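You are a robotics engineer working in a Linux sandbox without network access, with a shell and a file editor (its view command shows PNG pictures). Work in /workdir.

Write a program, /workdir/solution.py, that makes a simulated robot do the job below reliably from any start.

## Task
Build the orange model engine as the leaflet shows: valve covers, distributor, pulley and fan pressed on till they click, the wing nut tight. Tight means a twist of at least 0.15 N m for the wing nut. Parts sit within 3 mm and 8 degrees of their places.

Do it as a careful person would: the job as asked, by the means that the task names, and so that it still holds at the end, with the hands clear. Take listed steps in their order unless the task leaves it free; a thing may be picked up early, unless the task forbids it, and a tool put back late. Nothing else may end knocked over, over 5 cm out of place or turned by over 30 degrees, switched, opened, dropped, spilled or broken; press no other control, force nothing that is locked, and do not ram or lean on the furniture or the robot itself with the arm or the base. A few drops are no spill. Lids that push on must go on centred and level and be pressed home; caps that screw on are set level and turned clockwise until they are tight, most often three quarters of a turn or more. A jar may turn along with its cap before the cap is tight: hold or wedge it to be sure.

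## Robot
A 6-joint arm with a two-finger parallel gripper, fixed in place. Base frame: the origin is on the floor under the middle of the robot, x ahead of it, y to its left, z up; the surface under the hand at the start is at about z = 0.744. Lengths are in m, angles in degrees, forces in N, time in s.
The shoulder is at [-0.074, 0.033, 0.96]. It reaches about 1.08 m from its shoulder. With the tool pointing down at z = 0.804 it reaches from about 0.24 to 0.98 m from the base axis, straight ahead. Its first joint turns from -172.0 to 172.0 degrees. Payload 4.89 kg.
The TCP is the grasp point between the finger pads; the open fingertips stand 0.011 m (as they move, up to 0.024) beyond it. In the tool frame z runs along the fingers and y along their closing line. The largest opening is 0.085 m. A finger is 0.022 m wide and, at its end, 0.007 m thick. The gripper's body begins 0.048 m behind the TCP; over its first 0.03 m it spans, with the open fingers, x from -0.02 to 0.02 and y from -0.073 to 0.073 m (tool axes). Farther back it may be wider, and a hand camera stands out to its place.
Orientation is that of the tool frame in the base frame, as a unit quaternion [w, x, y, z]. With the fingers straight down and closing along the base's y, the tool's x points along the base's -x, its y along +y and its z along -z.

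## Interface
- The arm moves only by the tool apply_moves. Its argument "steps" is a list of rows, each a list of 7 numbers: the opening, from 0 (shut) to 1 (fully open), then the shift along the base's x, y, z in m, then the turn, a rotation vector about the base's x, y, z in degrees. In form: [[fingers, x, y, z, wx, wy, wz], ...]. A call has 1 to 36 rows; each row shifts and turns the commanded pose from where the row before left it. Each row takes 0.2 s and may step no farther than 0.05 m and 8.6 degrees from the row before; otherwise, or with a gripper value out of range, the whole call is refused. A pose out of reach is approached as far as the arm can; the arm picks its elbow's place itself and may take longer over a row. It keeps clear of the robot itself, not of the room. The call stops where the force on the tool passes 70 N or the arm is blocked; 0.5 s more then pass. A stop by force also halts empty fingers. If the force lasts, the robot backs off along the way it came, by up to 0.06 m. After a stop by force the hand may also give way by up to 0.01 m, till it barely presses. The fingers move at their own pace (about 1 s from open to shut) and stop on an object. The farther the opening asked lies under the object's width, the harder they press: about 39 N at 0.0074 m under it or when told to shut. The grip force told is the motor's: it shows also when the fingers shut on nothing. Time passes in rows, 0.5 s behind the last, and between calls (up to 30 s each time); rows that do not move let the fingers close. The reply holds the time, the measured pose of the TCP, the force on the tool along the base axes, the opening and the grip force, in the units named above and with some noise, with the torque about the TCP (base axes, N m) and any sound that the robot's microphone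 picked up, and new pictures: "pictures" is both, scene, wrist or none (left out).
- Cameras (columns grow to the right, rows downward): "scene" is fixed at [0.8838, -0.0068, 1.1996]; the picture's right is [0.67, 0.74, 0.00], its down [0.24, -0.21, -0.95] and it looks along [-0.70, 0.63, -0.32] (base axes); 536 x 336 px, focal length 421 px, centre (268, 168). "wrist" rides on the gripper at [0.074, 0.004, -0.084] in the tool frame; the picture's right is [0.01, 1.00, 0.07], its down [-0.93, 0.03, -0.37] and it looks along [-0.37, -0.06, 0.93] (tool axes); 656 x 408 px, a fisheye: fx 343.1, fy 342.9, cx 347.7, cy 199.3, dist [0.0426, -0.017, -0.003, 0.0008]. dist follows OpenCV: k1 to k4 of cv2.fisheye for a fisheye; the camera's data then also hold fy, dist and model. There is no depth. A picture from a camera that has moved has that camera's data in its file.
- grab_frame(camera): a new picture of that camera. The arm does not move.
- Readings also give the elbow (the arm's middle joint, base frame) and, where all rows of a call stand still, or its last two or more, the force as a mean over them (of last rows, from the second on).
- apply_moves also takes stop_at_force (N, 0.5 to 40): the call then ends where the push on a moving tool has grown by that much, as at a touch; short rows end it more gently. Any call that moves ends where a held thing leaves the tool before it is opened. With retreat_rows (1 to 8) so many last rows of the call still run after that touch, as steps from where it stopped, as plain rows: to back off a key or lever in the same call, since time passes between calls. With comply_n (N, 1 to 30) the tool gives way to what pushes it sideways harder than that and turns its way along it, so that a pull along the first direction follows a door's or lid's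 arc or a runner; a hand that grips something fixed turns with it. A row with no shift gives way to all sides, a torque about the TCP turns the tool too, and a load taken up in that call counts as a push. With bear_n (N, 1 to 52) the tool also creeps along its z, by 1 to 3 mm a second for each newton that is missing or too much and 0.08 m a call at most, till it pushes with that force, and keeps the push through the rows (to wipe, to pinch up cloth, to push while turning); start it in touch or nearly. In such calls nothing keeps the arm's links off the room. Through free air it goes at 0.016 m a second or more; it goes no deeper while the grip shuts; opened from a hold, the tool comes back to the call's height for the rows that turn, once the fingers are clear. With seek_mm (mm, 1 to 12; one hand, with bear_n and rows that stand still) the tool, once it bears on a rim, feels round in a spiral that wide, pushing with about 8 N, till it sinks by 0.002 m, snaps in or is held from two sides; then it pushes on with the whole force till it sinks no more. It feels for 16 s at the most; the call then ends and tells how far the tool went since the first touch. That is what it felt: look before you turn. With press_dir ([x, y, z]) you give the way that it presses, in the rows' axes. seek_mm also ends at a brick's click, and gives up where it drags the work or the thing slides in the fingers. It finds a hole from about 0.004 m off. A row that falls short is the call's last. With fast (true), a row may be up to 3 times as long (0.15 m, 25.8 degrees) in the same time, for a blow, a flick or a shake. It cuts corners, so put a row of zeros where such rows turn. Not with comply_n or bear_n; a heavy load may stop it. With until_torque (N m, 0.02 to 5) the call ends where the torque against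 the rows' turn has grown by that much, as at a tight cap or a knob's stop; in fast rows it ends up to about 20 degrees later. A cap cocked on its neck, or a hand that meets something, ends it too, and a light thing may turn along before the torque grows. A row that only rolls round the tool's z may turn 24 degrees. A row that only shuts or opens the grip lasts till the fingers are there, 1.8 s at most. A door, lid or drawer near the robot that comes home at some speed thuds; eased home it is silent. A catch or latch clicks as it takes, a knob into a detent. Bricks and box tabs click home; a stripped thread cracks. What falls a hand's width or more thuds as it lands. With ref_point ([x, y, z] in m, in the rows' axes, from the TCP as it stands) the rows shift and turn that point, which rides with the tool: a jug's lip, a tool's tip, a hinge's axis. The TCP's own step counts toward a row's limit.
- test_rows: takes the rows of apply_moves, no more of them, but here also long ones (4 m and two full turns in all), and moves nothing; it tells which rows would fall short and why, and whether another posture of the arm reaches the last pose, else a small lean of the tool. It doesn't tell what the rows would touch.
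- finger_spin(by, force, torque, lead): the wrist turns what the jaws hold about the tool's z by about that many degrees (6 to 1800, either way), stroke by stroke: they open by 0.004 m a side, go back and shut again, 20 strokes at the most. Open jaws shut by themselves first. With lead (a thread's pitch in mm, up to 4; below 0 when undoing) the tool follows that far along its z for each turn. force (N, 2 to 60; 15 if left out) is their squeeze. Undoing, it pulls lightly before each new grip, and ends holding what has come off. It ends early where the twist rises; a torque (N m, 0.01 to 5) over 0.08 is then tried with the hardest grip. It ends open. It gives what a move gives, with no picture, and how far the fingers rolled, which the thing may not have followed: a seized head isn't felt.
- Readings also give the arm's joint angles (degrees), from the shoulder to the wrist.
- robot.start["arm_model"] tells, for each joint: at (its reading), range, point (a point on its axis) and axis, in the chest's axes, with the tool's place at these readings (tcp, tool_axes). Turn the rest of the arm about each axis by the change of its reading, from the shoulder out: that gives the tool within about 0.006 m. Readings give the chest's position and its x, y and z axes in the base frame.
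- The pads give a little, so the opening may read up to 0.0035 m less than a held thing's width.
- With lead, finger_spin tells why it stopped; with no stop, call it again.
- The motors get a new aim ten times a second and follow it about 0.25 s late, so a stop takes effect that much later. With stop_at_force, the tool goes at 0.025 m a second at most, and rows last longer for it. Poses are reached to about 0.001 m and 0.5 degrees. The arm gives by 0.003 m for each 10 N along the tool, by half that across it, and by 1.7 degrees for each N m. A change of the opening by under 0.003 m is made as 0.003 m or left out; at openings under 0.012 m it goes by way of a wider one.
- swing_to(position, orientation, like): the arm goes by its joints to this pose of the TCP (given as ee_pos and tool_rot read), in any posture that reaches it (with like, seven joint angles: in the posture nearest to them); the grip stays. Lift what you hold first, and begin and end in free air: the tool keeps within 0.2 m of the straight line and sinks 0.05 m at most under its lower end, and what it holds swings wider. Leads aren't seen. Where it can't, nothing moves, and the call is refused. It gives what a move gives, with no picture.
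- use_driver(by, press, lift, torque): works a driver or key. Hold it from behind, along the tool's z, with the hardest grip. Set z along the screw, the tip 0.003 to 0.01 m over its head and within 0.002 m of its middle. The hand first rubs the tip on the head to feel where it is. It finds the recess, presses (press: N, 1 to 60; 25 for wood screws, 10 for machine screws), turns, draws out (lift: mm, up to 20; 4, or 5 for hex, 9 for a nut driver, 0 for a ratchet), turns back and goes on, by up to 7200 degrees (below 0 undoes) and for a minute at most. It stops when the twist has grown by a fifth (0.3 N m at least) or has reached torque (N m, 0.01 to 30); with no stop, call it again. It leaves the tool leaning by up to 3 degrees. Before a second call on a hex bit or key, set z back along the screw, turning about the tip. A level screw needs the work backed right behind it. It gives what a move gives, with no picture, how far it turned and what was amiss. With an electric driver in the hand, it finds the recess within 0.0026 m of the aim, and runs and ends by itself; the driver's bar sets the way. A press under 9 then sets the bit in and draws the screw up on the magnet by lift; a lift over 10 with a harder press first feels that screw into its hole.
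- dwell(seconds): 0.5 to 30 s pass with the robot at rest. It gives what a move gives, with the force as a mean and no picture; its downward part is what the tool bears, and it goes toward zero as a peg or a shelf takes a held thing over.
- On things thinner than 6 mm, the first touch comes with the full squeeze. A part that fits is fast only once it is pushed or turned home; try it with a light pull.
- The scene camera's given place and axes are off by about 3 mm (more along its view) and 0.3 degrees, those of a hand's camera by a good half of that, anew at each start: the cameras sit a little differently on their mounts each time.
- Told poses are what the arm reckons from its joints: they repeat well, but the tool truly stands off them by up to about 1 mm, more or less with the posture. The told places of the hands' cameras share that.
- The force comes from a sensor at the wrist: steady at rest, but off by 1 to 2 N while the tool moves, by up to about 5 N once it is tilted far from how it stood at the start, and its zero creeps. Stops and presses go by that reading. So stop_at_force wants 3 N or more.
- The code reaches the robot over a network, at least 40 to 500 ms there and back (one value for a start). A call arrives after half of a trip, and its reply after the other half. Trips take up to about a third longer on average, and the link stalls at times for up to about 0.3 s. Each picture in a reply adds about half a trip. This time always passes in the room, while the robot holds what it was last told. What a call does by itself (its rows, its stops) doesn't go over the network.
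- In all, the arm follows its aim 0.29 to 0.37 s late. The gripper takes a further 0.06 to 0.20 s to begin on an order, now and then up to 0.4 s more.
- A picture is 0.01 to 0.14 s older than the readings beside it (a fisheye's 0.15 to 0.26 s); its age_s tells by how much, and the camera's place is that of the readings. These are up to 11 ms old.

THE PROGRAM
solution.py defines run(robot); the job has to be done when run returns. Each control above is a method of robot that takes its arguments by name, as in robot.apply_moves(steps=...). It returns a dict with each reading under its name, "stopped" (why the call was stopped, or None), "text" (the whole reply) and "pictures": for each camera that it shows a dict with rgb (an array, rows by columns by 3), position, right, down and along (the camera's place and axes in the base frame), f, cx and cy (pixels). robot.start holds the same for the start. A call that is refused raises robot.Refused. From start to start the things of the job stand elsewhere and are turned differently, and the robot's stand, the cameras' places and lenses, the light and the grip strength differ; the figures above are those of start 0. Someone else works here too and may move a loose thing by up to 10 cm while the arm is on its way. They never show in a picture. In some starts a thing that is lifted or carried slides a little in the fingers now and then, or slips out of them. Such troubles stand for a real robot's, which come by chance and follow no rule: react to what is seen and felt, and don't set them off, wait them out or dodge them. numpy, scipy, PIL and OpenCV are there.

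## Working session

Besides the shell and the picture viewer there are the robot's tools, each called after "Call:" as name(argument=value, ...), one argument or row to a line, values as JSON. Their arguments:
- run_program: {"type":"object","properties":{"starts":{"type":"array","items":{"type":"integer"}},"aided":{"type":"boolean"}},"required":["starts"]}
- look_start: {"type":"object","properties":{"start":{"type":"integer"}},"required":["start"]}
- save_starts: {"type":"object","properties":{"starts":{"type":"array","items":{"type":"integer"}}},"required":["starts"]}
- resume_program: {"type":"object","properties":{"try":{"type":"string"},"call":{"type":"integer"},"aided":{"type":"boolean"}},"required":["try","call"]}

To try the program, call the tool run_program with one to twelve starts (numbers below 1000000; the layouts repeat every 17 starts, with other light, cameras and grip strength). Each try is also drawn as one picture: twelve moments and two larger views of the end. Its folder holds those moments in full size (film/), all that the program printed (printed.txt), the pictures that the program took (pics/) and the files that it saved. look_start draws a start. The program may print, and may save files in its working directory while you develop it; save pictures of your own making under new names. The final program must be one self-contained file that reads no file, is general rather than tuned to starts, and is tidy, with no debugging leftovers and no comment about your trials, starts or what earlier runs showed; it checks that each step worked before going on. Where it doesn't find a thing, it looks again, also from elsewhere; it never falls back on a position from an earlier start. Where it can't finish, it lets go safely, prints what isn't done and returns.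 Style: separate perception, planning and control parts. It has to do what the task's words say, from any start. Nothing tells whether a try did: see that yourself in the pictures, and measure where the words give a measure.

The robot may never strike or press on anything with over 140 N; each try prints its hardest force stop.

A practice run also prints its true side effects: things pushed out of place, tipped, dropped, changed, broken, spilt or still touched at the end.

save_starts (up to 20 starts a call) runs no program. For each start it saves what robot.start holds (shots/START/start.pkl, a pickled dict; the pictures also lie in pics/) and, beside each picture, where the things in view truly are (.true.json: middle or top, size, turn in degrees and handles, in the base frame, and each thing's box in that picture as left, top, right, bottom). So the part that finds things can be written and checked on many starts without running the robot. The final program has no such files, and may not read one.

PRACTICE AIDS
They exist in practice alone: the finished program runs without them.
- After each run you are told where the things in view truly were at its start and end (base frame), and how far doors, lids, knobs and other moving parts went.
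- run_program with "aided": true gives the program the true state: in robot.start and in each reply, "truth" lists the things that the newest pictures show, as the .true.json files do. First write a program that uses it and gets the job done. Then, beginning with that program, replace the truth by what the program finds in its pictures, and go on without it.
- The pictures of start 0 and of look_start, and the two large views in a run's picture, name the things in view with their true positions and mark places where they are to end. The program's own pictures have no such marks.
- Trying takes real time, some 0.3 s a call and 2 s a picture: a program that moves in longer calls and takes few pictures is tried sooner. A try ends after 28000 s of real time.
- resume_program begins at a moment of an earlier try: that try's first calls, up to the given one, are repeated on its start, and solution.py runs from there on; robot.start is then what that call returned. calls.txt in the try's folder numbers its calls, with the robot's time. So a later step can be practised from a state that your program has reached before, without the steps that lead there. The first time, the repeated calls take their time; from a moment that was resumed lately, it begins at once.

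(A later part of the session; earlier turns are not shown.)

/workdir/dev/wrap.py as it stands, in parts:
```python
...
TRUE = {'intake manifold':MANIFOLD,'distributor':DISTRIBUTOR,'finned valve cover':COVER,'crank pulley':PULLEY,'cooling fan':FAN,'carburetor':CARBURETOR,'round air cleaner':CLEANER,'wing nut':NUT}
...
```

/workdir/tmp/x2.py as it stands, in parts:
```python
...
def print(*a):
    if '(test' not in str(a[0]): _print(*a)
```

View /workdir/tmp/m.png

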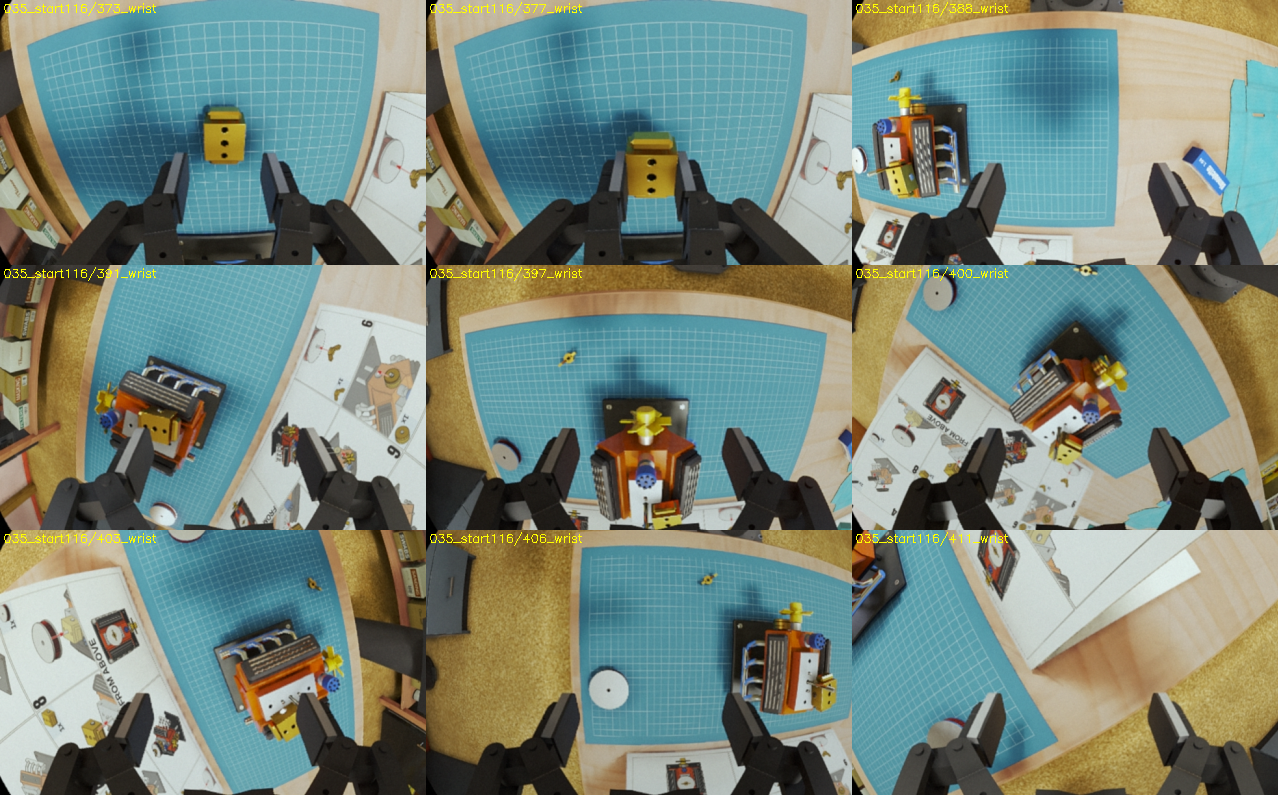

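```bash
cd /workdir && cat src/32_fit.py src/33_plan.py src/36_parts.py
```

```text
def edge_support(body, view, others=()):
    """The share of the body's expected edges that the picture shows, and how many were expected."""
    _, pixels, normals = expected_edges(body, view, others)
    if len(pixels) < 8:
        return 0.0, len(pixels)
    offset, strength, _ = find_edges(view, pixels, normals, 2.0)
    good = np.exp(-(offset / 0.9) ** 4) * np.clip(strength / 0.15 - 0.25, 0, 1)
    return float((good * (alignment(view.grain(0.8), pixels, normals) > 0.1)).mean()), len(pixels)


def alignment(grain, pixels, normals):
    """How well the picture's edges at these pixels lie across these normals, from -1 to 1."""
    return (sample(grain, pixels) * doubled(normals)).sum(-1)


def best_shifts(body, view, shifts, blur, others=(), count=1):
    """The best (score, body) among the body's shifted copies, judged by the picture's edges."""
    points, _, normals = expected_edges(body, view, others)
    if len(points) < 8:
        return []
    every = slice(None, None, len(points) // 160 + 1)
    scores = alignment(view.grain(blur), view.project(points[every] + shifts[:, None]), normals[every]).mean(1)
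    return [(scores[k], body.at(shift(shifts[k]) @ body.T)) for k in np.argsort(-scores)[:count]]


def grid(step, *spans):
    """Shifts on a grid; each span is a vector that reaches from the middle to the rim."""
    counts = [int(round(np.linalg.norm(span) / step)) for span in spans]
    places = np.meshgrid(*(np.arange(-n, n + 1) * step for n in counts))
    return sum(place.reshape(-1, 1) * unit(span) for place, span in zip(places, spans))


def edge_equations(body, view, frame, reach, others):
    """Linear equations (rows, offsets, weights) for a change of the body's pose in the frame (mm and
    degrees), of its scale (percent), of the camera's pose, and for the glare of bright faces."""
    points, pixels, normals = expected_edges(body, view, others)
    if len(points) == 0:
        return np.zeros((0, 14)), np.zeros(0), np.zeros(0)
    offset, strength, brighter = find_edges(view, pixels, normals, reach)
    gain = np.stack([((view.project(points + 0.01 * MM * axis) - pixels) * normals).sum(1) * 100
                     for axis in (X, Y, Z)], 1)

    def twist(T):
        lever = np.cross((points - T[:3, 3]) / MM, gain) * np.radians(1)
        return np.hstack([gain @ T[:3, :3], lever @ T[:3, :3]])

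    growth = ((points - body.T[:3, 3]) / MM * gain).sum(1) / 100
    rows = np.column_stack([twist(frame), growth, -twist(view.T), brighter])
    return rows, offset, np.minimum(strength / 0.4, 1) ** 2


def fit(body, views, slack, frame=None, reaches=(4, 3, 2, 1.5, 1.5), others=(), scale_slack=0, camera_slack=(0,) * 6):
    """The body moved onto the edges in the views.

    The slack tells how far it may be off along and about the frame's axes (mm, degrees).
    With camera_slack, the views' cameras are corrected as well, all alike."""
    frame = body.T if frame is None else frame
    stiffness = 1 / np.maximum(np.r_[slack, scale_slack, camera_slack, 0.15], 1e-5) ** 2
    total = np.zeros(14)
    for reach in reaches:
        equations = [edge_equations(body, view, frame, reach, others) for view in views]
        rows, offsets, weights = (np.concatenate(column) for column in zip(*equations))
        total[13] = 0
        change = np.zeros(14)
        for width in (1.0, 0.6, 0.4, 0.3, 0.3):
            trust = weights / (1 + ((offsets - rows @ change) / (width * reach)) ** 2) ** 2
            change = np.linalg.solve(rows.T @ (rows * trust[:, None]) + np.diag(stiffness),
                                     rows.T @ (trust * offsets) - stiffness * total)
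        total += change
        motion = frame @ shift(change[:3] * MM) @ turn(change[3:6]) @ inverse(frame)
        frame = shift(frame[:3, :3] @ change[:3] * MM) @ frame
        body = Body(body.shape, motion @ body.T, body.scale * (1 + change[6] / 100))
        if any(camera_slack):
            for view in views:
                view.T = view.T @ shift(change[7:10] * MM) @ turn(change[10:13])
    return body


def best_fit(guesses, views, slack, frame=None, others=(), **options):
    """The (support, body) that ends best when each guess is fitted."""
    results = [(0.0, None)]
    for guess in guesses:
        body = fit(guess, views, slack, frame, others=others, **options)
        shares, counts = np.array([edge_support(body, view, others) for view in views]).T
        results.append((float(shares @ counts / max(counts.sum(), 1)), body))
    return max(results, key=lambda result: result[0])


def leaders(scored, count):
    return [thing for _, thing in sorted(scored, key=lambda pair: -pair[0])[:count]]


def tinted(rgb, tint):
    """How well each colour suits a part of this tint, from 0 to 1."""
    red, green, blue = np.moveaxis(rgb + 10, -1, 0)
    brightest = np.maximum(np.maximum(red, green), blue)
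    if tint == 'yellow':
        value = np.maximum(((red + green) / 2 - blue) / brightest / 0.25 - 0.8, np.clip((red - 200) / 30, 0, 0.7))
    elif tint == 'black':
        value = np.minimum(np.maximum((190 - brightest) / 70, 0.5), 1.6 - np.abs(blue - red) / brightest / 0.2)
    elif tint == 'blue':
        value = np.minimum((blue - green) / brightest / 0.15 - 0.7, (blue - red) / brightest / 0.2 - 1)
    elif tint == 'chrome':
        value = np.maximum(1.2 + (red - blue) / brightest / 0.15, 0.3)
    else:
        value = 1.7 - np.abs((red - blue) / brightest - 0.08) / 0.15
    return np.clip(value, 0, 1)


class Plan:
    """A stretch of the table as seen from straight above, merged from several views."""

    CELL = 1.25 * MM

    def __init__(self, views, frame, xs, ys, known, screens=()):
        self.views, self.frame = views, frame
        x, y = np.meshgrid(np.arange(*xs, self.CELL), np.arange(*ys, self.CELL))
        self.places = np.stack([x, y, 0 * x], -1)
        self.covered = [cv2.dilate(view.silhouette(known + view.blockers), np.ones((7, 7))) for view in views]
        self.hidden = [np.zeros(x.shape, bool) for _ in views]
        points = apply(frame, self.places.reshape(-1, 3) + 5 * MM * Z)
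        for screen, (view, hidden) in itertools.product(screens, zip(views, self.hidden)):
            hidden |= screen.hides(points, view.eye, 4 * MM).reshape(x.shape)
        self._levels = {}

    def level(self, height):
        """Edge directions, colours, how much is seen and how much it stands out, on a level above the table."""
        key = round(height / (2 * MM))
        if key not in self._levels:
            points = apply(self.frame, self.places + 2 * MM * key * Z)
            total, weights = 0, 1e-9
            for view, covered, hidden in zip(self.views, self.covered, self.hidden):
                pixels = view.project(points)
                colours = sample(view.plain, pixels)
                free = view.contains(pixels) & (sample(covered, pixels) == 0) & ~hidden
                weight = free * unit(view.eye - points)[..., 2] ** 8 / (view.eye[2] - points[..., 2]) ** 4
                total = total + weight[..., None] * np.dstack([edge_directions(colours), colours, np.ones_like(weight)])
                weights = weights + weight[..., None]
            merged = (total / weights).astype(np.float32)
            nearest = ndimage.distance_transform_edt(merged[..., 5] < 0.5, return_distances=False, return_indices=True)
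            colours = merged[..., 2:5][tuple(nearest)]
            ground = cv2.medianBlur(colours.astype(np.uint8), 81).astype(np.float32)
            contrast = np.linalg.norm(colours - ground, axis=-1) / (ground.mean(-1) + 60)
            merged = cv2.GaussianBlur(merged, (0, 0), 0.9)
            self._levels[key] = merged[..., :2], colours, merged[..., 5], np.clip(contrast / 0.22 - 0.4, 0, 1)
        return self._levels[key]

    def matches(self, body, tints=(), above=0.0, count=3):
        """The best (score, body) over all shifts of a body that is posed at the frame's origin."""
        points, tangents, _ = body.shape.seen_edges(body.local(0.5 * Z))
        points, normals = body.world(points), np.cross(tangents @ body.T[:3, :3].T, Z)[:, :2]
        use = (points[:, 2] > above) & (np.linalg.norm(normals, axis=1) > 0.5)
        points, normals = points[use], unit(normals[use])
        directions, colours, seen, salient = self.level(np.median(points[:, 2]))
        half = int(np.abs(points[:, :2]).max() / self.CELL) + 10
        cells = np.round(points[:, :2] / self.CELL).astype(np.int32) + half
        stamp = np.zeros((3, 2 * half + 1, 2 * half + 1), np.float32)
        stamp[:, cells[:, 1], cells[:, 0]] = np.column_stack([doubled(normals), np.ones(len(cells))]).T

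        def area(pieces):
            mask = np.zeros_like(stamp[0])
            for _, corners in body.shape.solids[pieces]:
                outline = np.round(body.world(corners)[:, :2] / self.CELL).astype(np.int32) + half
                cv2.fillConvexPoly(mask, cv2.convexHull(outline), 1)
            return mask

        def swept(image, kernel):
            return cv2.filter2D(np.ascontiguousarray(image), -1, kernel, borderType=cv2.BORDER_CONSTANT)

        def shown(kernel):
            return np.maximum(swept(seen, kernel), 0.7 * kernel.sum())

        scores = (swept(directions[..., 0], stamp[0]) + swept(directions[..., 1], stamp[1])) / shown(stamp[2])
        if tints:
            whole = area(slice(None))
            around = cv2.dilate(whole, np.ones((13, 13))) - cv2.dilate(whole, np.ones((3, 3)))
            apart = swept(salient * seen, whole) / shown(whole) - swept(salient * seen, around) / shown(around)
            suits = sum(swept(tinted(colours, tint) * seen, area(pieces)) for tint, pieces in tints) / shown(whole)
            scores = (scores + 0.5 * apart) * (0.4 + 0.6 * suits)
        found = []
        for _ in range(count):
            row, column = np.unravel_index(scores.argmax(), scores.shape)
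            found.append((float(scores[row, column]), body.at(self.frame @ shift(self.places[row, column]) @ body.T)))
            cv2.circle(scores, (int(column), int(row)), 12, 0, -1)
        return found


def middle(body):
    return body.world(sum(body.shape.bounds) / 2)


def resting(kind, rest, scale):
    """The part lying in this turn on the level z = 0, with its middle over the origin."""
    body = Body(kind.shape, rest, scale)
    return body.at(shift(-np.r_[middle(body)[:2], body.world(kind.shape.corners())[:, 2].min()]) @ rest)


def markings(body, view, others):
    """For each telling place of the part that the view shows: how squarely, and how well it suits, from -1 to 1."""
    disc = grid(0.25, 3 * X, 3 * Y)
    inner, outer = np.linalg.norm(disc, axis=1) <= 1, np.abs(np.linalg.norm(disc, axis=1) - 2.6) < 0.3
    for frame, radius, look in body.shape.spots:
        points = body.world(apply(frame, disc * radius) * MM)
        line, pixels = unit(view.eye - points.mean(0)), view.project(points)
        facing = line @ body.T[:3, :3] @ frame[:3, 2]
        if facing > 0.3 and view.contains(pixels).all() and not any(
                other.hides(points[inner] + 4 * MM * line, view.eye, 0).any() for other in [*view.blockers, *others]):
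            colours = sample(view.rgb, pixels)
            if look in ('marked', 'plain'):
                grey = colours[inner].mean(-1)
                sign = np.log2((grey.std() + 0.1) / (grey.mean() + 40) / 0.05)
            else:
                sign = np.log((colours[inner, 2].mean() + 20) / (colours[outer, 2].mean() + 20)) / 0.25 - 0.4
            yield facing, np.clip(sign, -1, 1) * (1 if look in ('marked', 'lighter') else -1)


def likeness(kind, body, views, others):
    """How much the pictures look like this part in this pose, from 0 to 1."""
    total, weights, marks = 0.0, 1e-9, []
    for view in views:
        support, count = edge_support(body, view, others)
        free = view.silhouette(view.blockers) == 0
        suits = np.concatenate([tinted(view.plain[(view.silhouette([body], pieces) > 0) & free], tint)
                                for tint, pieces in kind.tints])
        if count >= 8 and len(suits):
            weight = count / np.linalg.norm(view.eye - middle(body)) ** 2
            total += weight * support * (0.4 + 0.6 * min(1, 1.6 * suits.mean()))
            weights += weight
            marks += markings(body, view, others)
    amiss = sum(facing * (1 - suits) / 2 for facing, suits in marks) / (sum(facing for facing, _ in marks) + 0.1)
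    return total / weights * (1 - 0.25 * amiss)


def distinct(scored, count, gap):
    """The best bodies, without those that repeat a better one."""
    chosen = []
    for body in leaders(scored, len(scored)):
        if len(chosen) < count and all(np.linalg.norm(middle(body) - middle(other)) > gap
                                       or angle_between(body.T[:3, 2], other.T[:3, 2]) > 60 for other in chosen):
            chosen.append(body)
    return chosen


def best_views(body, views, others, count=3):
    """The views that show the body best: whole, near and from above."""
    centre = middle(body)
    scored = [(len(expected_edges(body, view, others)[0]) * unit(view.eye - centre)[2] ** 4, view) for view in views]
    return leaders([pair for pair in scored if pair[0] > 0], count)


def find_parts(kind, rests, plan, scale, others, guesses=(), count=4):
    """The (likeness, body) of the places in the plan where a part of this kind may lie, the best first."""
    guesses, found = list(guesses), []
    for rest in rests:
        body = resting(kind, rest, scale)
        radius = np.linalg.norm(body.world(kind.shape.corners())[:, :2], axis=1).max()
        period = kind.period if abs(rest[2, 2]) > 0.99 else 360
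        yaws = np.arange(0, max(period, 1), np.degrees(3 * MM / radius))
        matches = [match for yaw in yaws for match in plan.matches(body.at(turn(yaw * Z) @ body.T), kind.tints)]
        guesses += distinct(matches, count, 0.008)
    for guess in guesses:
        views = best_views(guess, plan.views, others)
        if views:
            body = fit(guess, views, (5, 5, 0.6, 1, 1, 8), shift(middle(guess)), (3, 2, 1.5), others)
            if all(other.distance(middle(body)[None])[0] > 3 * MM for other in others):
                found.append((likeness(kind, body, views, others), body))
    return sorted(found, key=lambda pair: -pair[0])


def recognise(kind, plan, others, guess):
    """The (likeness, body) of the ways in which the part may lie or lean in close views, the best first."""
    found = find_parts(kind, kind.rests, plan, guess.scale, others, [guess])
    for body in distinct(found, 3, 0.008) * (len(plan.views) > 1):
        body = fit(body, plan.views, (5, 5, 5, 15, 15, 10), shift(middle(body)), (7, 6, 5, 4, 3, 2, 1.5), others)
        found.append((0.85 * likeness(kind, body, plan.views, others), body))
    return sorted(found, key=lambda pair: -pair[0])


def find_again(kind, body, view, others):
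    """The (likeness, body) of a part in one more view; it is moved only where that suits the view clearly better."""
    moved = fit(body, [view], (0.5, 0.5, 0.1, 0, 0, 1), shift(middle(body)), (6, 4, 3, 2, 1.5), others)
    kept, better = (likeness(kind, choice, [view], others) for choice in (body, moved))
    return (better, moved) if better > kept + 0.1 else (kept, body)


def find_in_hand(load, view, others):
    """The (support, load) of a held part. It is taken to have slid in the fingers only where that clearly shows."""
    body, (across, closing, ahead) = load.at(view.tool @ load.T), view.tool[:3, :3].T
    pads = view.tool @ shift((fingertip(view.opening) - 6 * MM) * Z)
    along = best_shifts(body, view, grid(0.5 * MM, 0.012 * body.T[:3, 2]), 1.0, others, 2)
    swung = [body.at(about(pads[:3, 3], angle * closing) @ body.T) for angle in range(-30, 31, 3)]
    slides = grid(0.7 * MM, 0.012 * across, 0.012 * ahead)
    anyhow = [found for guess in swung for found in best_shifts(guess, view, slides, 1.2, others)]
    results = [(-1, (0.0, body))]
    for doubt, guesses in ((0, [body]), (0.08, leaders(along, 2)), (0.2, leaders(anyhow, 3))):
        slack = (0.7, 0.5, 0.7, 0.5, 0.5 + 5 * doubt, 0.5)
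        support, found = best_fit(guesses, [view], slack, pads, others, reaches=(3, 2, 1.5))
        if found:
            moved, line = (middle(found) - middle(body)) / MM, unit(middle(body) - view.eye)
            unseen = max(0, abs(moved @ line) - 1.3 * np.linalg.norm(np.cross(moved, line)))
            results.append((support - doubt - 0.06 * unseen, (support, found)))
    support, found = leaders(results, 1)[0]
    find_in_hand.all = [round(r[1][0], 2) for r in results[1:]]  #DEV
    return support, found.at(inverse(view.tool) @ found.T)


def find_on_seat(step, home, views, others):
    """The (likeness, body) of a part that sits on its pegs, home or not."""
    kind, reach = step.kind, (step.peg + 3) * MM * home.scale / 2
    twists = [0] if kind is COVER else range(0, max(kind.period, 1), 4)
    shifts = grid(0.5 * MM, reach * home.T[:3, 2]) + reach * home.T[:3, 2]
    guesses = [found for view, twist in itertools.product(views, twists)
               for found in best_shifts(home.at(home.T @ turn(twist * Z)), view, shifts, 1.2, others)]
    fitted = [fit(guess, views, (0.7, 0.7, 3, 1.5, 1.5, 3), others=others) for guess in [home] + leaders(guesses, 5)]
    return max(((likeness(kind, body, views, others), body) for body in fitted), key=lambda pair: pair[0])
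```

```bash
cd /workdir && cat src/30_view.py; sed -n '1,39p;66,149p;166,168p;190,291p' src/54_grips.py
```

```text
# ======================================================================================
# Perception: cameras, and models fitted to the edges in their pictures
# ======================================================================================

class View:
    """One picture with its camera."""

    def __init__(self, picture, tool=None, opening=None):
        axes = np.array([picture['right'], picture['down'], picture['along']], float).T
        u, _, vt = np.linalg.svd(axes)
        self.T = pose(u @ vt, picture['position'])
        self.focal = np.array([picture['f'], picture.get('fy', picture['f'])], float)
        self.centre = np.array([picture['cx'], picture['cy']], float)
        self.fisheye = np.array(picture['dist'], float) if picture.get('model') == 'fisheye' else None
        self.rgb = np.asarray(picture['rgb'], np.float32)
        self.tool, self.opening = tool, opening
        self.blockers = []
        self._plain, self._grain = None, {}

    @property
    def eye(self):
        return self.T[:3, 3]

    @property
    def plain(self):
        """The picture without thin lines that are no brighter than the grid of the mat."""
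        if self._plain is None:
            smooth = cv2.GaussianBlur(self.rgb, (0, 0), 0.5)
            opened = cv2.morphologyEx(smooth, cv2.MORPH_OPEN, cv2.getStructuringElement(cv2.MORPH_ELLIPSE, (5, 5)))
            mat = ndimage.minimum_filter(opened[..., 2] > 1.15 * opened[..., 0] + 10, 9)
            lines = np.percentile((smooth - opened)[mat], 98, axis=0) if mat.any() else np.zeros(3)
            self._plain = np.maximum(opened, smooth - lines.astype(np.float32))
        return self._plain

    def grain(self, blur):
        """The directions of the picture's edges, spread over some pixels."""
        if blur not in self._grain:
            self._grain[blur] = cv2.GaussianBlur(edge_directions(self.plain), (0, 0), blur)
        return self._grain[blur]

    def project(self, points):
        q = (np.asarray(points, float) - self.eye) @ self.T[:3, :3]
        if self.fisheye is None:
            return q[..., :2] / q[..., 2:] * self.focal + self.centre
        radius = np.hypot(q[..., 0], q[..., 1]) + 1e-12
        angle = np.arctan2(radius, q[..., 2])
        stretch = np.polyval(np.r_[self.fisheye[::-1], 1], angle ** 2)
        return q[..., :2] * (angle * stretch / radius)[..., None] * self.focal + self.centre

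    def silhouette(self, bodies, pieces=slice(None)):
        """The picture's pixels that the bodies cover, as ones."""
        mask = np.zeros(self.rgb.shape[:2], np.float32)
        for body in bodies:
            for _, corners in body.shape.solids[pieces]:
                pixels = np.clip(self.project(body.world(corners)), -3000, 3000)
                cv2.fillConvexPoly(mask, cv2.convexHull(np.round(pixels).astype(np.int32)), 1)
        return mask

    def contains(self, pixels, border=4):
        size = np.array(self.rgb.shape[1::-1])
        return ((pixels > border) & (pixels < size - 1 - border)).all(-1)


def edge_directions(image):
    """For each pixel, the direction across its edge as a doubled angle; zero where there is none."""
    smooth = cv2.GaussianBlur(image, (0, 0), 0.7)
    level = smooth.mean(-1, keepdims=True) + 60
    dx, dy = (cv2.Sobel(smooth, cv2.CV_32F, *order) / (8 * level) for order in ((1, 0), (0, 1)))
    tensor = np.stack([(dx * dx - dy * dy).sum(-1), 2 * (dx * dy).sum(-1)], -1)
    return tensor / ((dx * dx + dy * dy).sum(-1, keepdims=True) + 0.025 ** 2)


def doubled(normals):
    return np.stack([normals[..., 0] ** 2 - normals[..., 1] ** 2, 2 * normals[..., 0] * normals[..., 1]], -1)


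def sample(image, pixels):
    """The image's values at any array of pixel places."""
    flat = np.asarray(pixels, np.float32).reshape(-1, 2)
    grid = np.resize(flat, (len(flat) // 1024 + 1, 1024, 2))
    values = cv2.remap(image, grid, None, cv2.INTER_LINEAR, borderMode=cv2.BORDER_REPLICATE)
    return values.reshape(-1, *image.shape[2:])[:len(flat)].reshape(pixels.shape[:-1] + image.shape[2:])


def expected_edges(body, view, others=(), apart=2.5):
    """Where the body's edges should show: points, pixels and pixel normals.

    Of edges that run too close to be told apart, only the outline is kept."""
    points, tangents, outline = body.shape.seen_edges(body.local(view.eye))
    points, tangents = body.world(points), tangents @ body.T[:3, :3].T
    pixels = view.project(points)
    along = unit(view.project(points + 0.1 * MM * tangents) - pixels)
    normals = along[:, ::-1] * [1, -1]
    keep = view.contains(pixels)
    i, j = cKDTree(pixels).query_pairs(apart + 1.5, output_type='ndarray').T
    offset = np.abs(((pixels[j] - pixels[i]) * unit(normals[i] + normals[j] * np.sign(
        (normals[i] * normals[j]).sum(1))[:, None])).sum(1))
    crowded = (np.abs((normals[i] * normals[j]).sum(1)) > 0.9) & (offset > 0.4) & (offset < apart)
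    i, j = i[crowded], j[crowded]
    keep[i[~outline[i] | outline[j]]] = keep[j[~outline[j] | outline[i]]] = False
    for blocker in [*view.blockers, *others]:
        keep[keep] = ~blocker.hides(points[keep] + 3 * MM * unit(view.eye - points[keep]), view.eye, 1.2 * MM)
    return points[keep], pixels[keep], normals[keep]


def find_edges(view, pixels, normals, reach):
    """How far along each normal the picture has an edge, how strong it is, and its brighter side."""
    steps = np.arange(-reach - 2, reach + 2.01, 0.5)
    along = normals[:, ::-1] * [1, -1]
    places = pixels[:, None] + steps[:, None] * normals[:, None]
    profile = sum(sample(view.plain, places + k * along[:, None]) for k in (-1.0, 0.0, 1.0)) / 3
    slope = profile[:, 4:] + profile[:, 3:-1] - profile[:, 1:-3] - profile[:, :-4]
    strength, steps = np.linalg.norm(slope, axis=-1), steps[2:-2]
    before, middle, after = strength[:, :-2], strength[:, 1:-1], strength[:, 2:]
    peaks = np.where((middle >= before) & (middle > after), middle, 0) / (profile[:, 3:-3].mean(-1) + 60)
    best = (peaks * np.exp(-(steps[1:-1] / reach) ** 2)).argmax(1)
    rows = np.arange(len(best))
    a, b, c = before[rows, best], middle[rows, best], after[rows, best]
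    fine = 0.25 * np.clip((c - a) / (2 * b - a - c + 1e-9), -1, 1)
    brighter = unit(slope[rows, best + 1]) @ unit((1, 1, 1))
    return steps[best + 1] + fine, peaks[rows, best], brighter


ROUND = np.array([turn(a * Z) for a in range(0, 360, 10)])


class Grip(NamedTuple):
    """A pinch with the tool's turn in the part's frame. It takes the middle of the pads, or one of their corners."""
    cost: float
    pinch: Pinch
    rotation: np.ndarray
    corner: int = 0


class Berth(NamedTuple):
    """Where the hand takes or leaves a part, how wide it opens there, and the shift that leads away."""
    cost: float
    part: np.ndarray
    tool: np.ndarray
    opening: float
    away: np.ndarray


class Transfer(NamedTuple):
    """A grip, with the part's pose in the tool's frame, and the berths at both ends of its way."""
    cost: float
    width: float
    hold: np.ndarray
    source: Berth
    target: Berth


def alike(kind, T, pinch):
    """The poses in which the part looks the same as in T."""
    first = 0.0
    if not kind.period and abs(T[2, 2]) < 0.9:
        first = heading(T[2, :2]) - heading(pinch.frame[:2, 0])
    return T @ turn(first * Z) @ ROUND[::(kind.period or 10) // 10]


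        return None
    merit = touched / touched.max() - (np.linalg.norm(centre - places - (tip - 0.009) * Z, axis=1) / 0.025) ** 2
    if grip.corner:
        merit = places @ (grip.corner * X - Z)
    best = np.argmax(np.where(touched >= max(4, 0.4 * touched.max()), merit, -np.inf))
    return inverse(pose(rotation, rotation @ places[best]))


def berth(space, part, hold, width, aways, passes):
    """The berth for a part in this pose, or None. The held part also has to get through the passes, as shifts."""
    tool, load = part.T @ inverse(hold), part.at(hold)
    held = space.room_along([shift(v) @ tool for v in (0 * Z, *passes)], width)
    choices = itertools.product((16 * MM, 10 * MM, 6 * MM), aways) if held >= 0 else ()
    found = []
    for spare, away in choices:
        opening = min(width + spare, WIDEST)
        room = space.room_along([shift(share * away) @ tool for share in (0, 0.3, 0.6)], opening)
        if room >= 0:
            room = min(room, space.open_above(shift(away) @ tool, opening))
        if room >= 0 and not passes:
            room = min(room, space.open_above(shift(away) @ tool, width, load))
        if room >= 0:
            cramped = sum((1 - min(r / space.AMPLE, 1)) ** 2 for r in (room, held))
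            found.append(Berth(1.5 * cramped + (16 * MM - spare) / 0.02, part.T, tool, opening, away))
            if room >= min(held, space.AMPLE):
                break
    return min(found, key=lambda choice: choice.cost, default=None)


def best_berth(space, poses, part, hold, width, ways_out, bound):
    """The cheapest berth among the part's poses, if it costs less than the bound."""
    strained = []
    for T in itertools.compress(poses, space.may_fit(np.array(poses) @ inverse(hold), width + 5 * MM)):
        tool = T @ inverse(hold)
        joints = space.kinematics.solve(tool)
        if joints is not None:
            strain = (1 + tool[2, 2]) + abs(tool[2, 1]) + ((joints[4] - 90) / 70) ** 2 + (joints[5] / 250) ** 2
            strained.append((strain, T, tool))
    best = None
    for strain, T, tool in sorted(strained, key=lambda choice: choice[0]):
        if strain >= bound:
            break
        found = berth(space, part.at(T), hold, width, *ways_out(T, tool))
        if found and found.cost + strain < bound:
            best = found._replace(cost=found.cost + strain)
            bound = best.cost - 0.1
    return best


def from_table(T, tool):
    return [0.035 * Z, -0.045 * tool[:3, 2]][:1 + (tool[2, 2] > -0.98)], []


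def on_table(kind, T, grip):
    """The like poses of a lying part in which the hand comes from above, those with level fingers first."""
    slopes = [(-abs(S[2, :3] @ grip.pinch.frame[:3, 1]), S) for S in alike(kind, T, grip.pinch)]
    return leaders([(slope, S) for slope, S in slopes if slope > -0.32 and S[2, :3] @ grip.rotation[:, 2] < -0.45], 36)


def table_floor(part, T, height=0.0):
    """The floor that the table sets for the fingertips when the part is in this pose, at this height over it."""
    return T[2, :3], (part.shape.corners() @ T[2, :3]).min() * part.scale - height + 1.5 * MM


def plan_transfer(space, kind, part, grips, goals):
    """The best transfer of a lying part, or None.

    For a grip, goals gives the poses in which the part may end, the floor for the fingertips there,
    and the ways out."""
    best = None
    for grip in sorted(grips, key=lambda grip: grip.cost):
        bound, width = (best.cost if best else np.inf) - grip.cost, grip.pinch.width * MM * part.scale
        sources = on_table(kind, part.T, grip) if bound > 0 and width < WIDEST - 5 * MM else []
        targets, floor, ways_out = goals(grip) if sources else ([], None, None)
        hold = hold_for(part, grip, [table_floor(part, sources[0]), floor]) if targets else None
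        source = hold is not None and best_berth(space, sources, part, hold, width, from_table, bound)
        target = source and best_berth(space, targets, part, hold, width, ways_out, bound - source.cost)
        if target:
            best = Transfer(grip.cost + source.cost + target.cost, width, hold, source, target)
            if source.cost < 0.7:
                break
    return best


    return plan_transfer(space, kind, part, mounting_grips(kind), goals)



    def goals(grip):
        twists = [inverse(lying) @ S for S in on_table(kind, lying, grip)[:1]]
        targets = [T @ twist for T in poses for twist in twists]
        return targets, table_floor(part, targets[0], height) if targets else None, from_table

    grips = []
    for rank, pinch in enumerate(kind.pinches + kind.spares):
        ups = [alike(kind, T, pinch)[:, 2, :3] for T in (part.T, lying)]
        for lean, tilt in itertools.product(range(0, 360, 6), (0, 5, -5, 11, -11)):
            rotation = (pinch.frame @ turn(lean * Y) @ turn(tilt * X))[:3, :3]
            slant = sum(1 + (up @ rotation[:, 2]).min() for up in ups)
            cost = 0.5 * (rank >= len(kind.pinches)) + abs(tilt) / 12 + slant
            grips += [Grip(cost + 0.4 * abs(corner), pinch, rotation, corner) for corner in (0, 1, -1)]
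    return plan_transfer(space, kind, part, grips, goals)


def behind_engine(engine, part):
    x, y, _ = engine.local(middle(part))
    return abs(x) < 0.085 and y > 0.06


def free_spots(space, places, count=4):
    """The places with the most room around them, well apart from each other."""
    spots, rooms = [], space.freedom(places)
    enough = min(rooms.max() - 0.012, 0.05)
    for place in leaders([pair for pair in zip(rooms, places) if pair[0] > enough], len(places)):
        if len(spots) < count and all(np.linalg.norm(place - spot) > 0.05 for spot in spots):
            spots.append(place)
    return spots


def rest_of(kind, part):
    """The number of the kind's rest that is nearest to how the part lies."""
    ups = (part.T @ ROUND[::(kind.period or 10) // 10])[:, 2, :3]
    return int(np.argmax([(ups @ rest[2, :3]).max() for rest in kind.rests]))


class Shove(NamedTuple):
    """A stroke of the shut fingers along the table."""
    tool: np.ndarray
    stroke: np.ndarray


def freeing_strokes(space, part, places):
    """Strokes that take a part to where it is free and near one of the places, the best first."""
    cloud = part.world(part.shape.cloud)
    footprint = cloud[::len(cloud) // 60 + 1] * [1, 1, 0] + space.table * Z
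    strokes = [length * turn(a * Z)[:3, 0] for length in (0.03, 0.06, 0.09) for a in range(0, 360, 15)]
    strays = cKDTree(places[:, :2]).query((middle(part) + strokes)[:, :2])[0]
    gains = [(space.freedom(footprint + stroke).mean() - 2 * stray, stroke) for stroke, stray in zip(strokes, strays)]
    return leaders(gains, len(gains) * 2 // 3)


def plan_shove(space, part, strokes, height):
    """The first of the strokes that the fingers can give a part, with their tips at this height on it; or None."""
    cloud, centre = part.world(part.shape.cloud), middle(part)
    hands = sorted(itertools.product((0, 15, -15, 30, -30, 45), (0, 12, -12), (0, 8, -8), range(0, 360, 90)),
                   key=lambda hand: np.abs(hand[:3]) @ (1, 1.5, 3))
    tips = finger_shapes(0)[0].cloud
    for stroke in strokes:
        ahead = unit(stroke)
        if any(gap(part.at(shift(share * stroke) @ part.T), thing) < min(gap(part, thing) - 1 * MM, 2 * MM)
               for thing in space.things for share in (0.25, 0.5, 0.75, 1)):
            continue
        for lean, tilt, aside, swing in hands:
            rotation = (downward(heading(ahead) + swing, lean) @ turn(tilt * X))[:3, :3]
            points = tips @ rotation.T
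            points = points[points[:, 2] < points[:, 2].min() + np.ptp(cloud[:, 2])]
            place = centre - points.mean(0) + aside * MM * np.cross(Z, ahead)
            place += ((cloud @ ahead).min() - ((place + points) @ ahead).max() - 4 * MM) * ahead
            place[2] = max(cloud[:, 2].min(), space.table) + height - points[:, 2].min()
            tools = np.array([pose(rotation, place + share * stroke) for share in (0, 0.33, 0.66, 1)])
            if space.may_fit(tools, 0.0).all() and space.room_along(tools, 0.0) > 0 \
                    and min(space.open_above(tool, 0.0) for tool in tools[::3]) > 0:
                return Shove(tools[0], stroke)
    return None


def plan_handling(space, step, part, seat, places, just_laid):
    """What to do next with a lying part: ('mount', transfer), ('lay', transfer) or ('shove', shove); or None.

    It is mounted if the hand gets at it well. Else it is laid at a free place, turned toward its usual rest.
    What cannot be gripped is pushed free; a nut that has rolled onto one wing is first toppled onto both."""
    kind, spots = step.kind, free_spots(space, places)
    if kind is NUT and abs(part.T[2, 2]) < 0.2:
        strokes = [0.012 * turn((heading(part.T[:3, 2]) + a) * Z)[:3, 0] for a in (0, 20, -20)]
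        shove = plan_shove(space, part, strokes, 10.5 * MM)
        if shove:
            return 'shove', shove
    direct = plan_mounting(space, step, part, seat)
    if not (direct and (just_laid or direct.source.cost < 1.6)):
        rests = kind.rests[:max(rest_of(kind, part) + (not just_laid), 1)]
        for rest, height in itertools.product(rests, (0, 7 * MM) if kind is NUT else (0,)):
            laying = plan_laying(space, kind, part, rest, spots, height)
            if laying and not (direct and laying.source.cost > direct.source.cost - 0.3):
                return 'lay', laying
    if direct:
        return 'mount', direct
    shove = plan_shove(space, part, freeing_strokes(space, part, places), 3 * MM)
    return shove and ('shove', shove)
```

```bash
cd /workdir && sed -n '/^class Shape/,$p' src/20_shape.py | sed -n '1,14p;/def corners/,$p' | grep -v '^$' | head -120; python - <<'E'
exec(open('/workdir/dev/off.py').read())
print(len(ENGINE.cloud),[(k.name,len(k.shape.cloud)) for k in TRUE.values()])
E
```

```text
class Shape:
    """A rigid thing, given in mm, as convex solids and the edges that a camera sees on them."""
    def __init__(self, spacing=1.2):
        self.spacing = spacing
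        self.solids = []                 # (planes, corners)
        self.barrels = []                # (frame, radius, heights)
        self.spots = []                  # (frame, radius, look)
        self.edges = np.zeros((0, 4, 3))  # point, tangent and the normals of the two faces
    def _add_edges(self, frame, points, *directions):
        rows = [apply(frame, points) * MM]
        rows += [np.broadcast_to(d, points.shape) @ frame[:3, :3].T for d in directions]
        self.edges = np.concatenate([self.edges, np.stack(rows, 1)])
    def corners(self):
        return np.concatenate([corners for _, corners in self.solids])
    def bounds(self):
        return self.corners().min(0), self.corners().max(0)
    def cloud(self):
        """Points strewn over the solids' edges and faces."""
        step, strewn = 2.5 * self.spacing * MM, []
        for _, corners in self.solids:
            for triangle in corners[ConvexHull(corners).simplices]:
                strewn += [np.linspace(a, b, int(np.linalg.norm(b - a) / step) + 2)
                           for a, b in itertools.combinations(triangle, 2)]
        points = np.concatenate([self.corners(), *strewn])
        return points[np.unique(np.round(points / min(step / 2, 3 * MM)), axis=0, return_index=True)[1]]
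    def distance(self, points):
        """A lower bound on how far each point lies outside the shape."""
        return np.min([(points @ planes[:, :3].T + planes[:, 3]).max(1) for planes, _ in self.solids], 0)
    def hides(self, points, eye, margin=-0.1 * MM):
        """Which lines from the points to the eye pass through the shape grown by the margin."""
        hidden = np.zeros(len(points), bool)
        for planes, _ in self.solids:
            near = points @ planes[:, :3].T + planes[:, 3] - margin
            far = planes[:, :3] @ eye + planes[:, 3] - margin
            crossing = near / (near - far + 1e-15)
            enter = np.where(near > 0, np.where(far > 0, 2, crossing), 0).max(1)
            leave = np.where((near <= 0) & (far > 0), crossing, 1).min(1)
            hidden |= enter < leave
        return hidden
    def seen_edges(self, eye):
        """Points and tangents of the edges seen from the eye, and which of them are outlines."""
        points, tangents = self.edges[:, 0], self.edges[:, 1]
        facing = np.einsum('nk,nfk->nf', unit(eye - points), self.edges[:, 2:])
        front = facing.max(1) > 0.02
        found = [(points[front], tangents[front], facing.min(1)[front] <= 0.02)]
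        for frame, radius, heights in self.barrels:
            local = apply(inverse(frame), eye / MM)
            distance = np.hypot(local[0], local[1])
            if distance > 1.5 * radius:
                for side in (-1, 1):
                    a = np.arctan2(local[1], local[0]) + side * np.arccos(radius / distance)
                    line = radius * (np.cos(a) * X + np.sin(a) * Y) + heights[:, None] * Z
                    found.append((apply(frame, line) * MM, np.tile(frame[:3, 2], (len(line), 1)),
                                  np.ones(len(line), bool)))
        points, tangents, outline = (np.concatenate(column) for column in zip(*found))
        seen = ~self.hides(points, eye)
        return points[seen], tangents[seen], outline[seen]
class Body:
    """A shape at a pose and a scale."""
    def __init__(self, shape, T, scale=1.0):
        self.shape, self.T, self.scale = shape, T, scale
    def at(self, T):
        return Body(self.shape, T, self.scale)
    def world(self, points):
        return apply(self.T, np.asarray(points, float) * self.scale)
    def local(self, points):
        return apply(inverse(self.T), points) / self.scale
    def distance(self, points):
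        return self.shape.distance(self.local(points)) * self.scale
    def within(self, points, reach):
        """The distances of an array of points, up to the reach."""
        points, (low, high) = self.local(points), self.shape.bounds
        near = ((points > low - reach) & (points < high + reach)).all(-1)
        distances = np.full(near.shape, reach)
        if near.any():
            distances[near] = np.minimum(self.shape.distance(points[near]) * self.scale, reach)
        return distances
    def hides(self, points, eye, margin):
        return self.shape.hides(self.local(points), self.local(eye), margin)
2755 [('intake manifold', 366), ('distributor', 1265), ('valve cover', 732), ('pulley', 556), ('fan', 749), ('carburetor', 650), ('air cleaner', 1877), ('wing nut', 548)]
```

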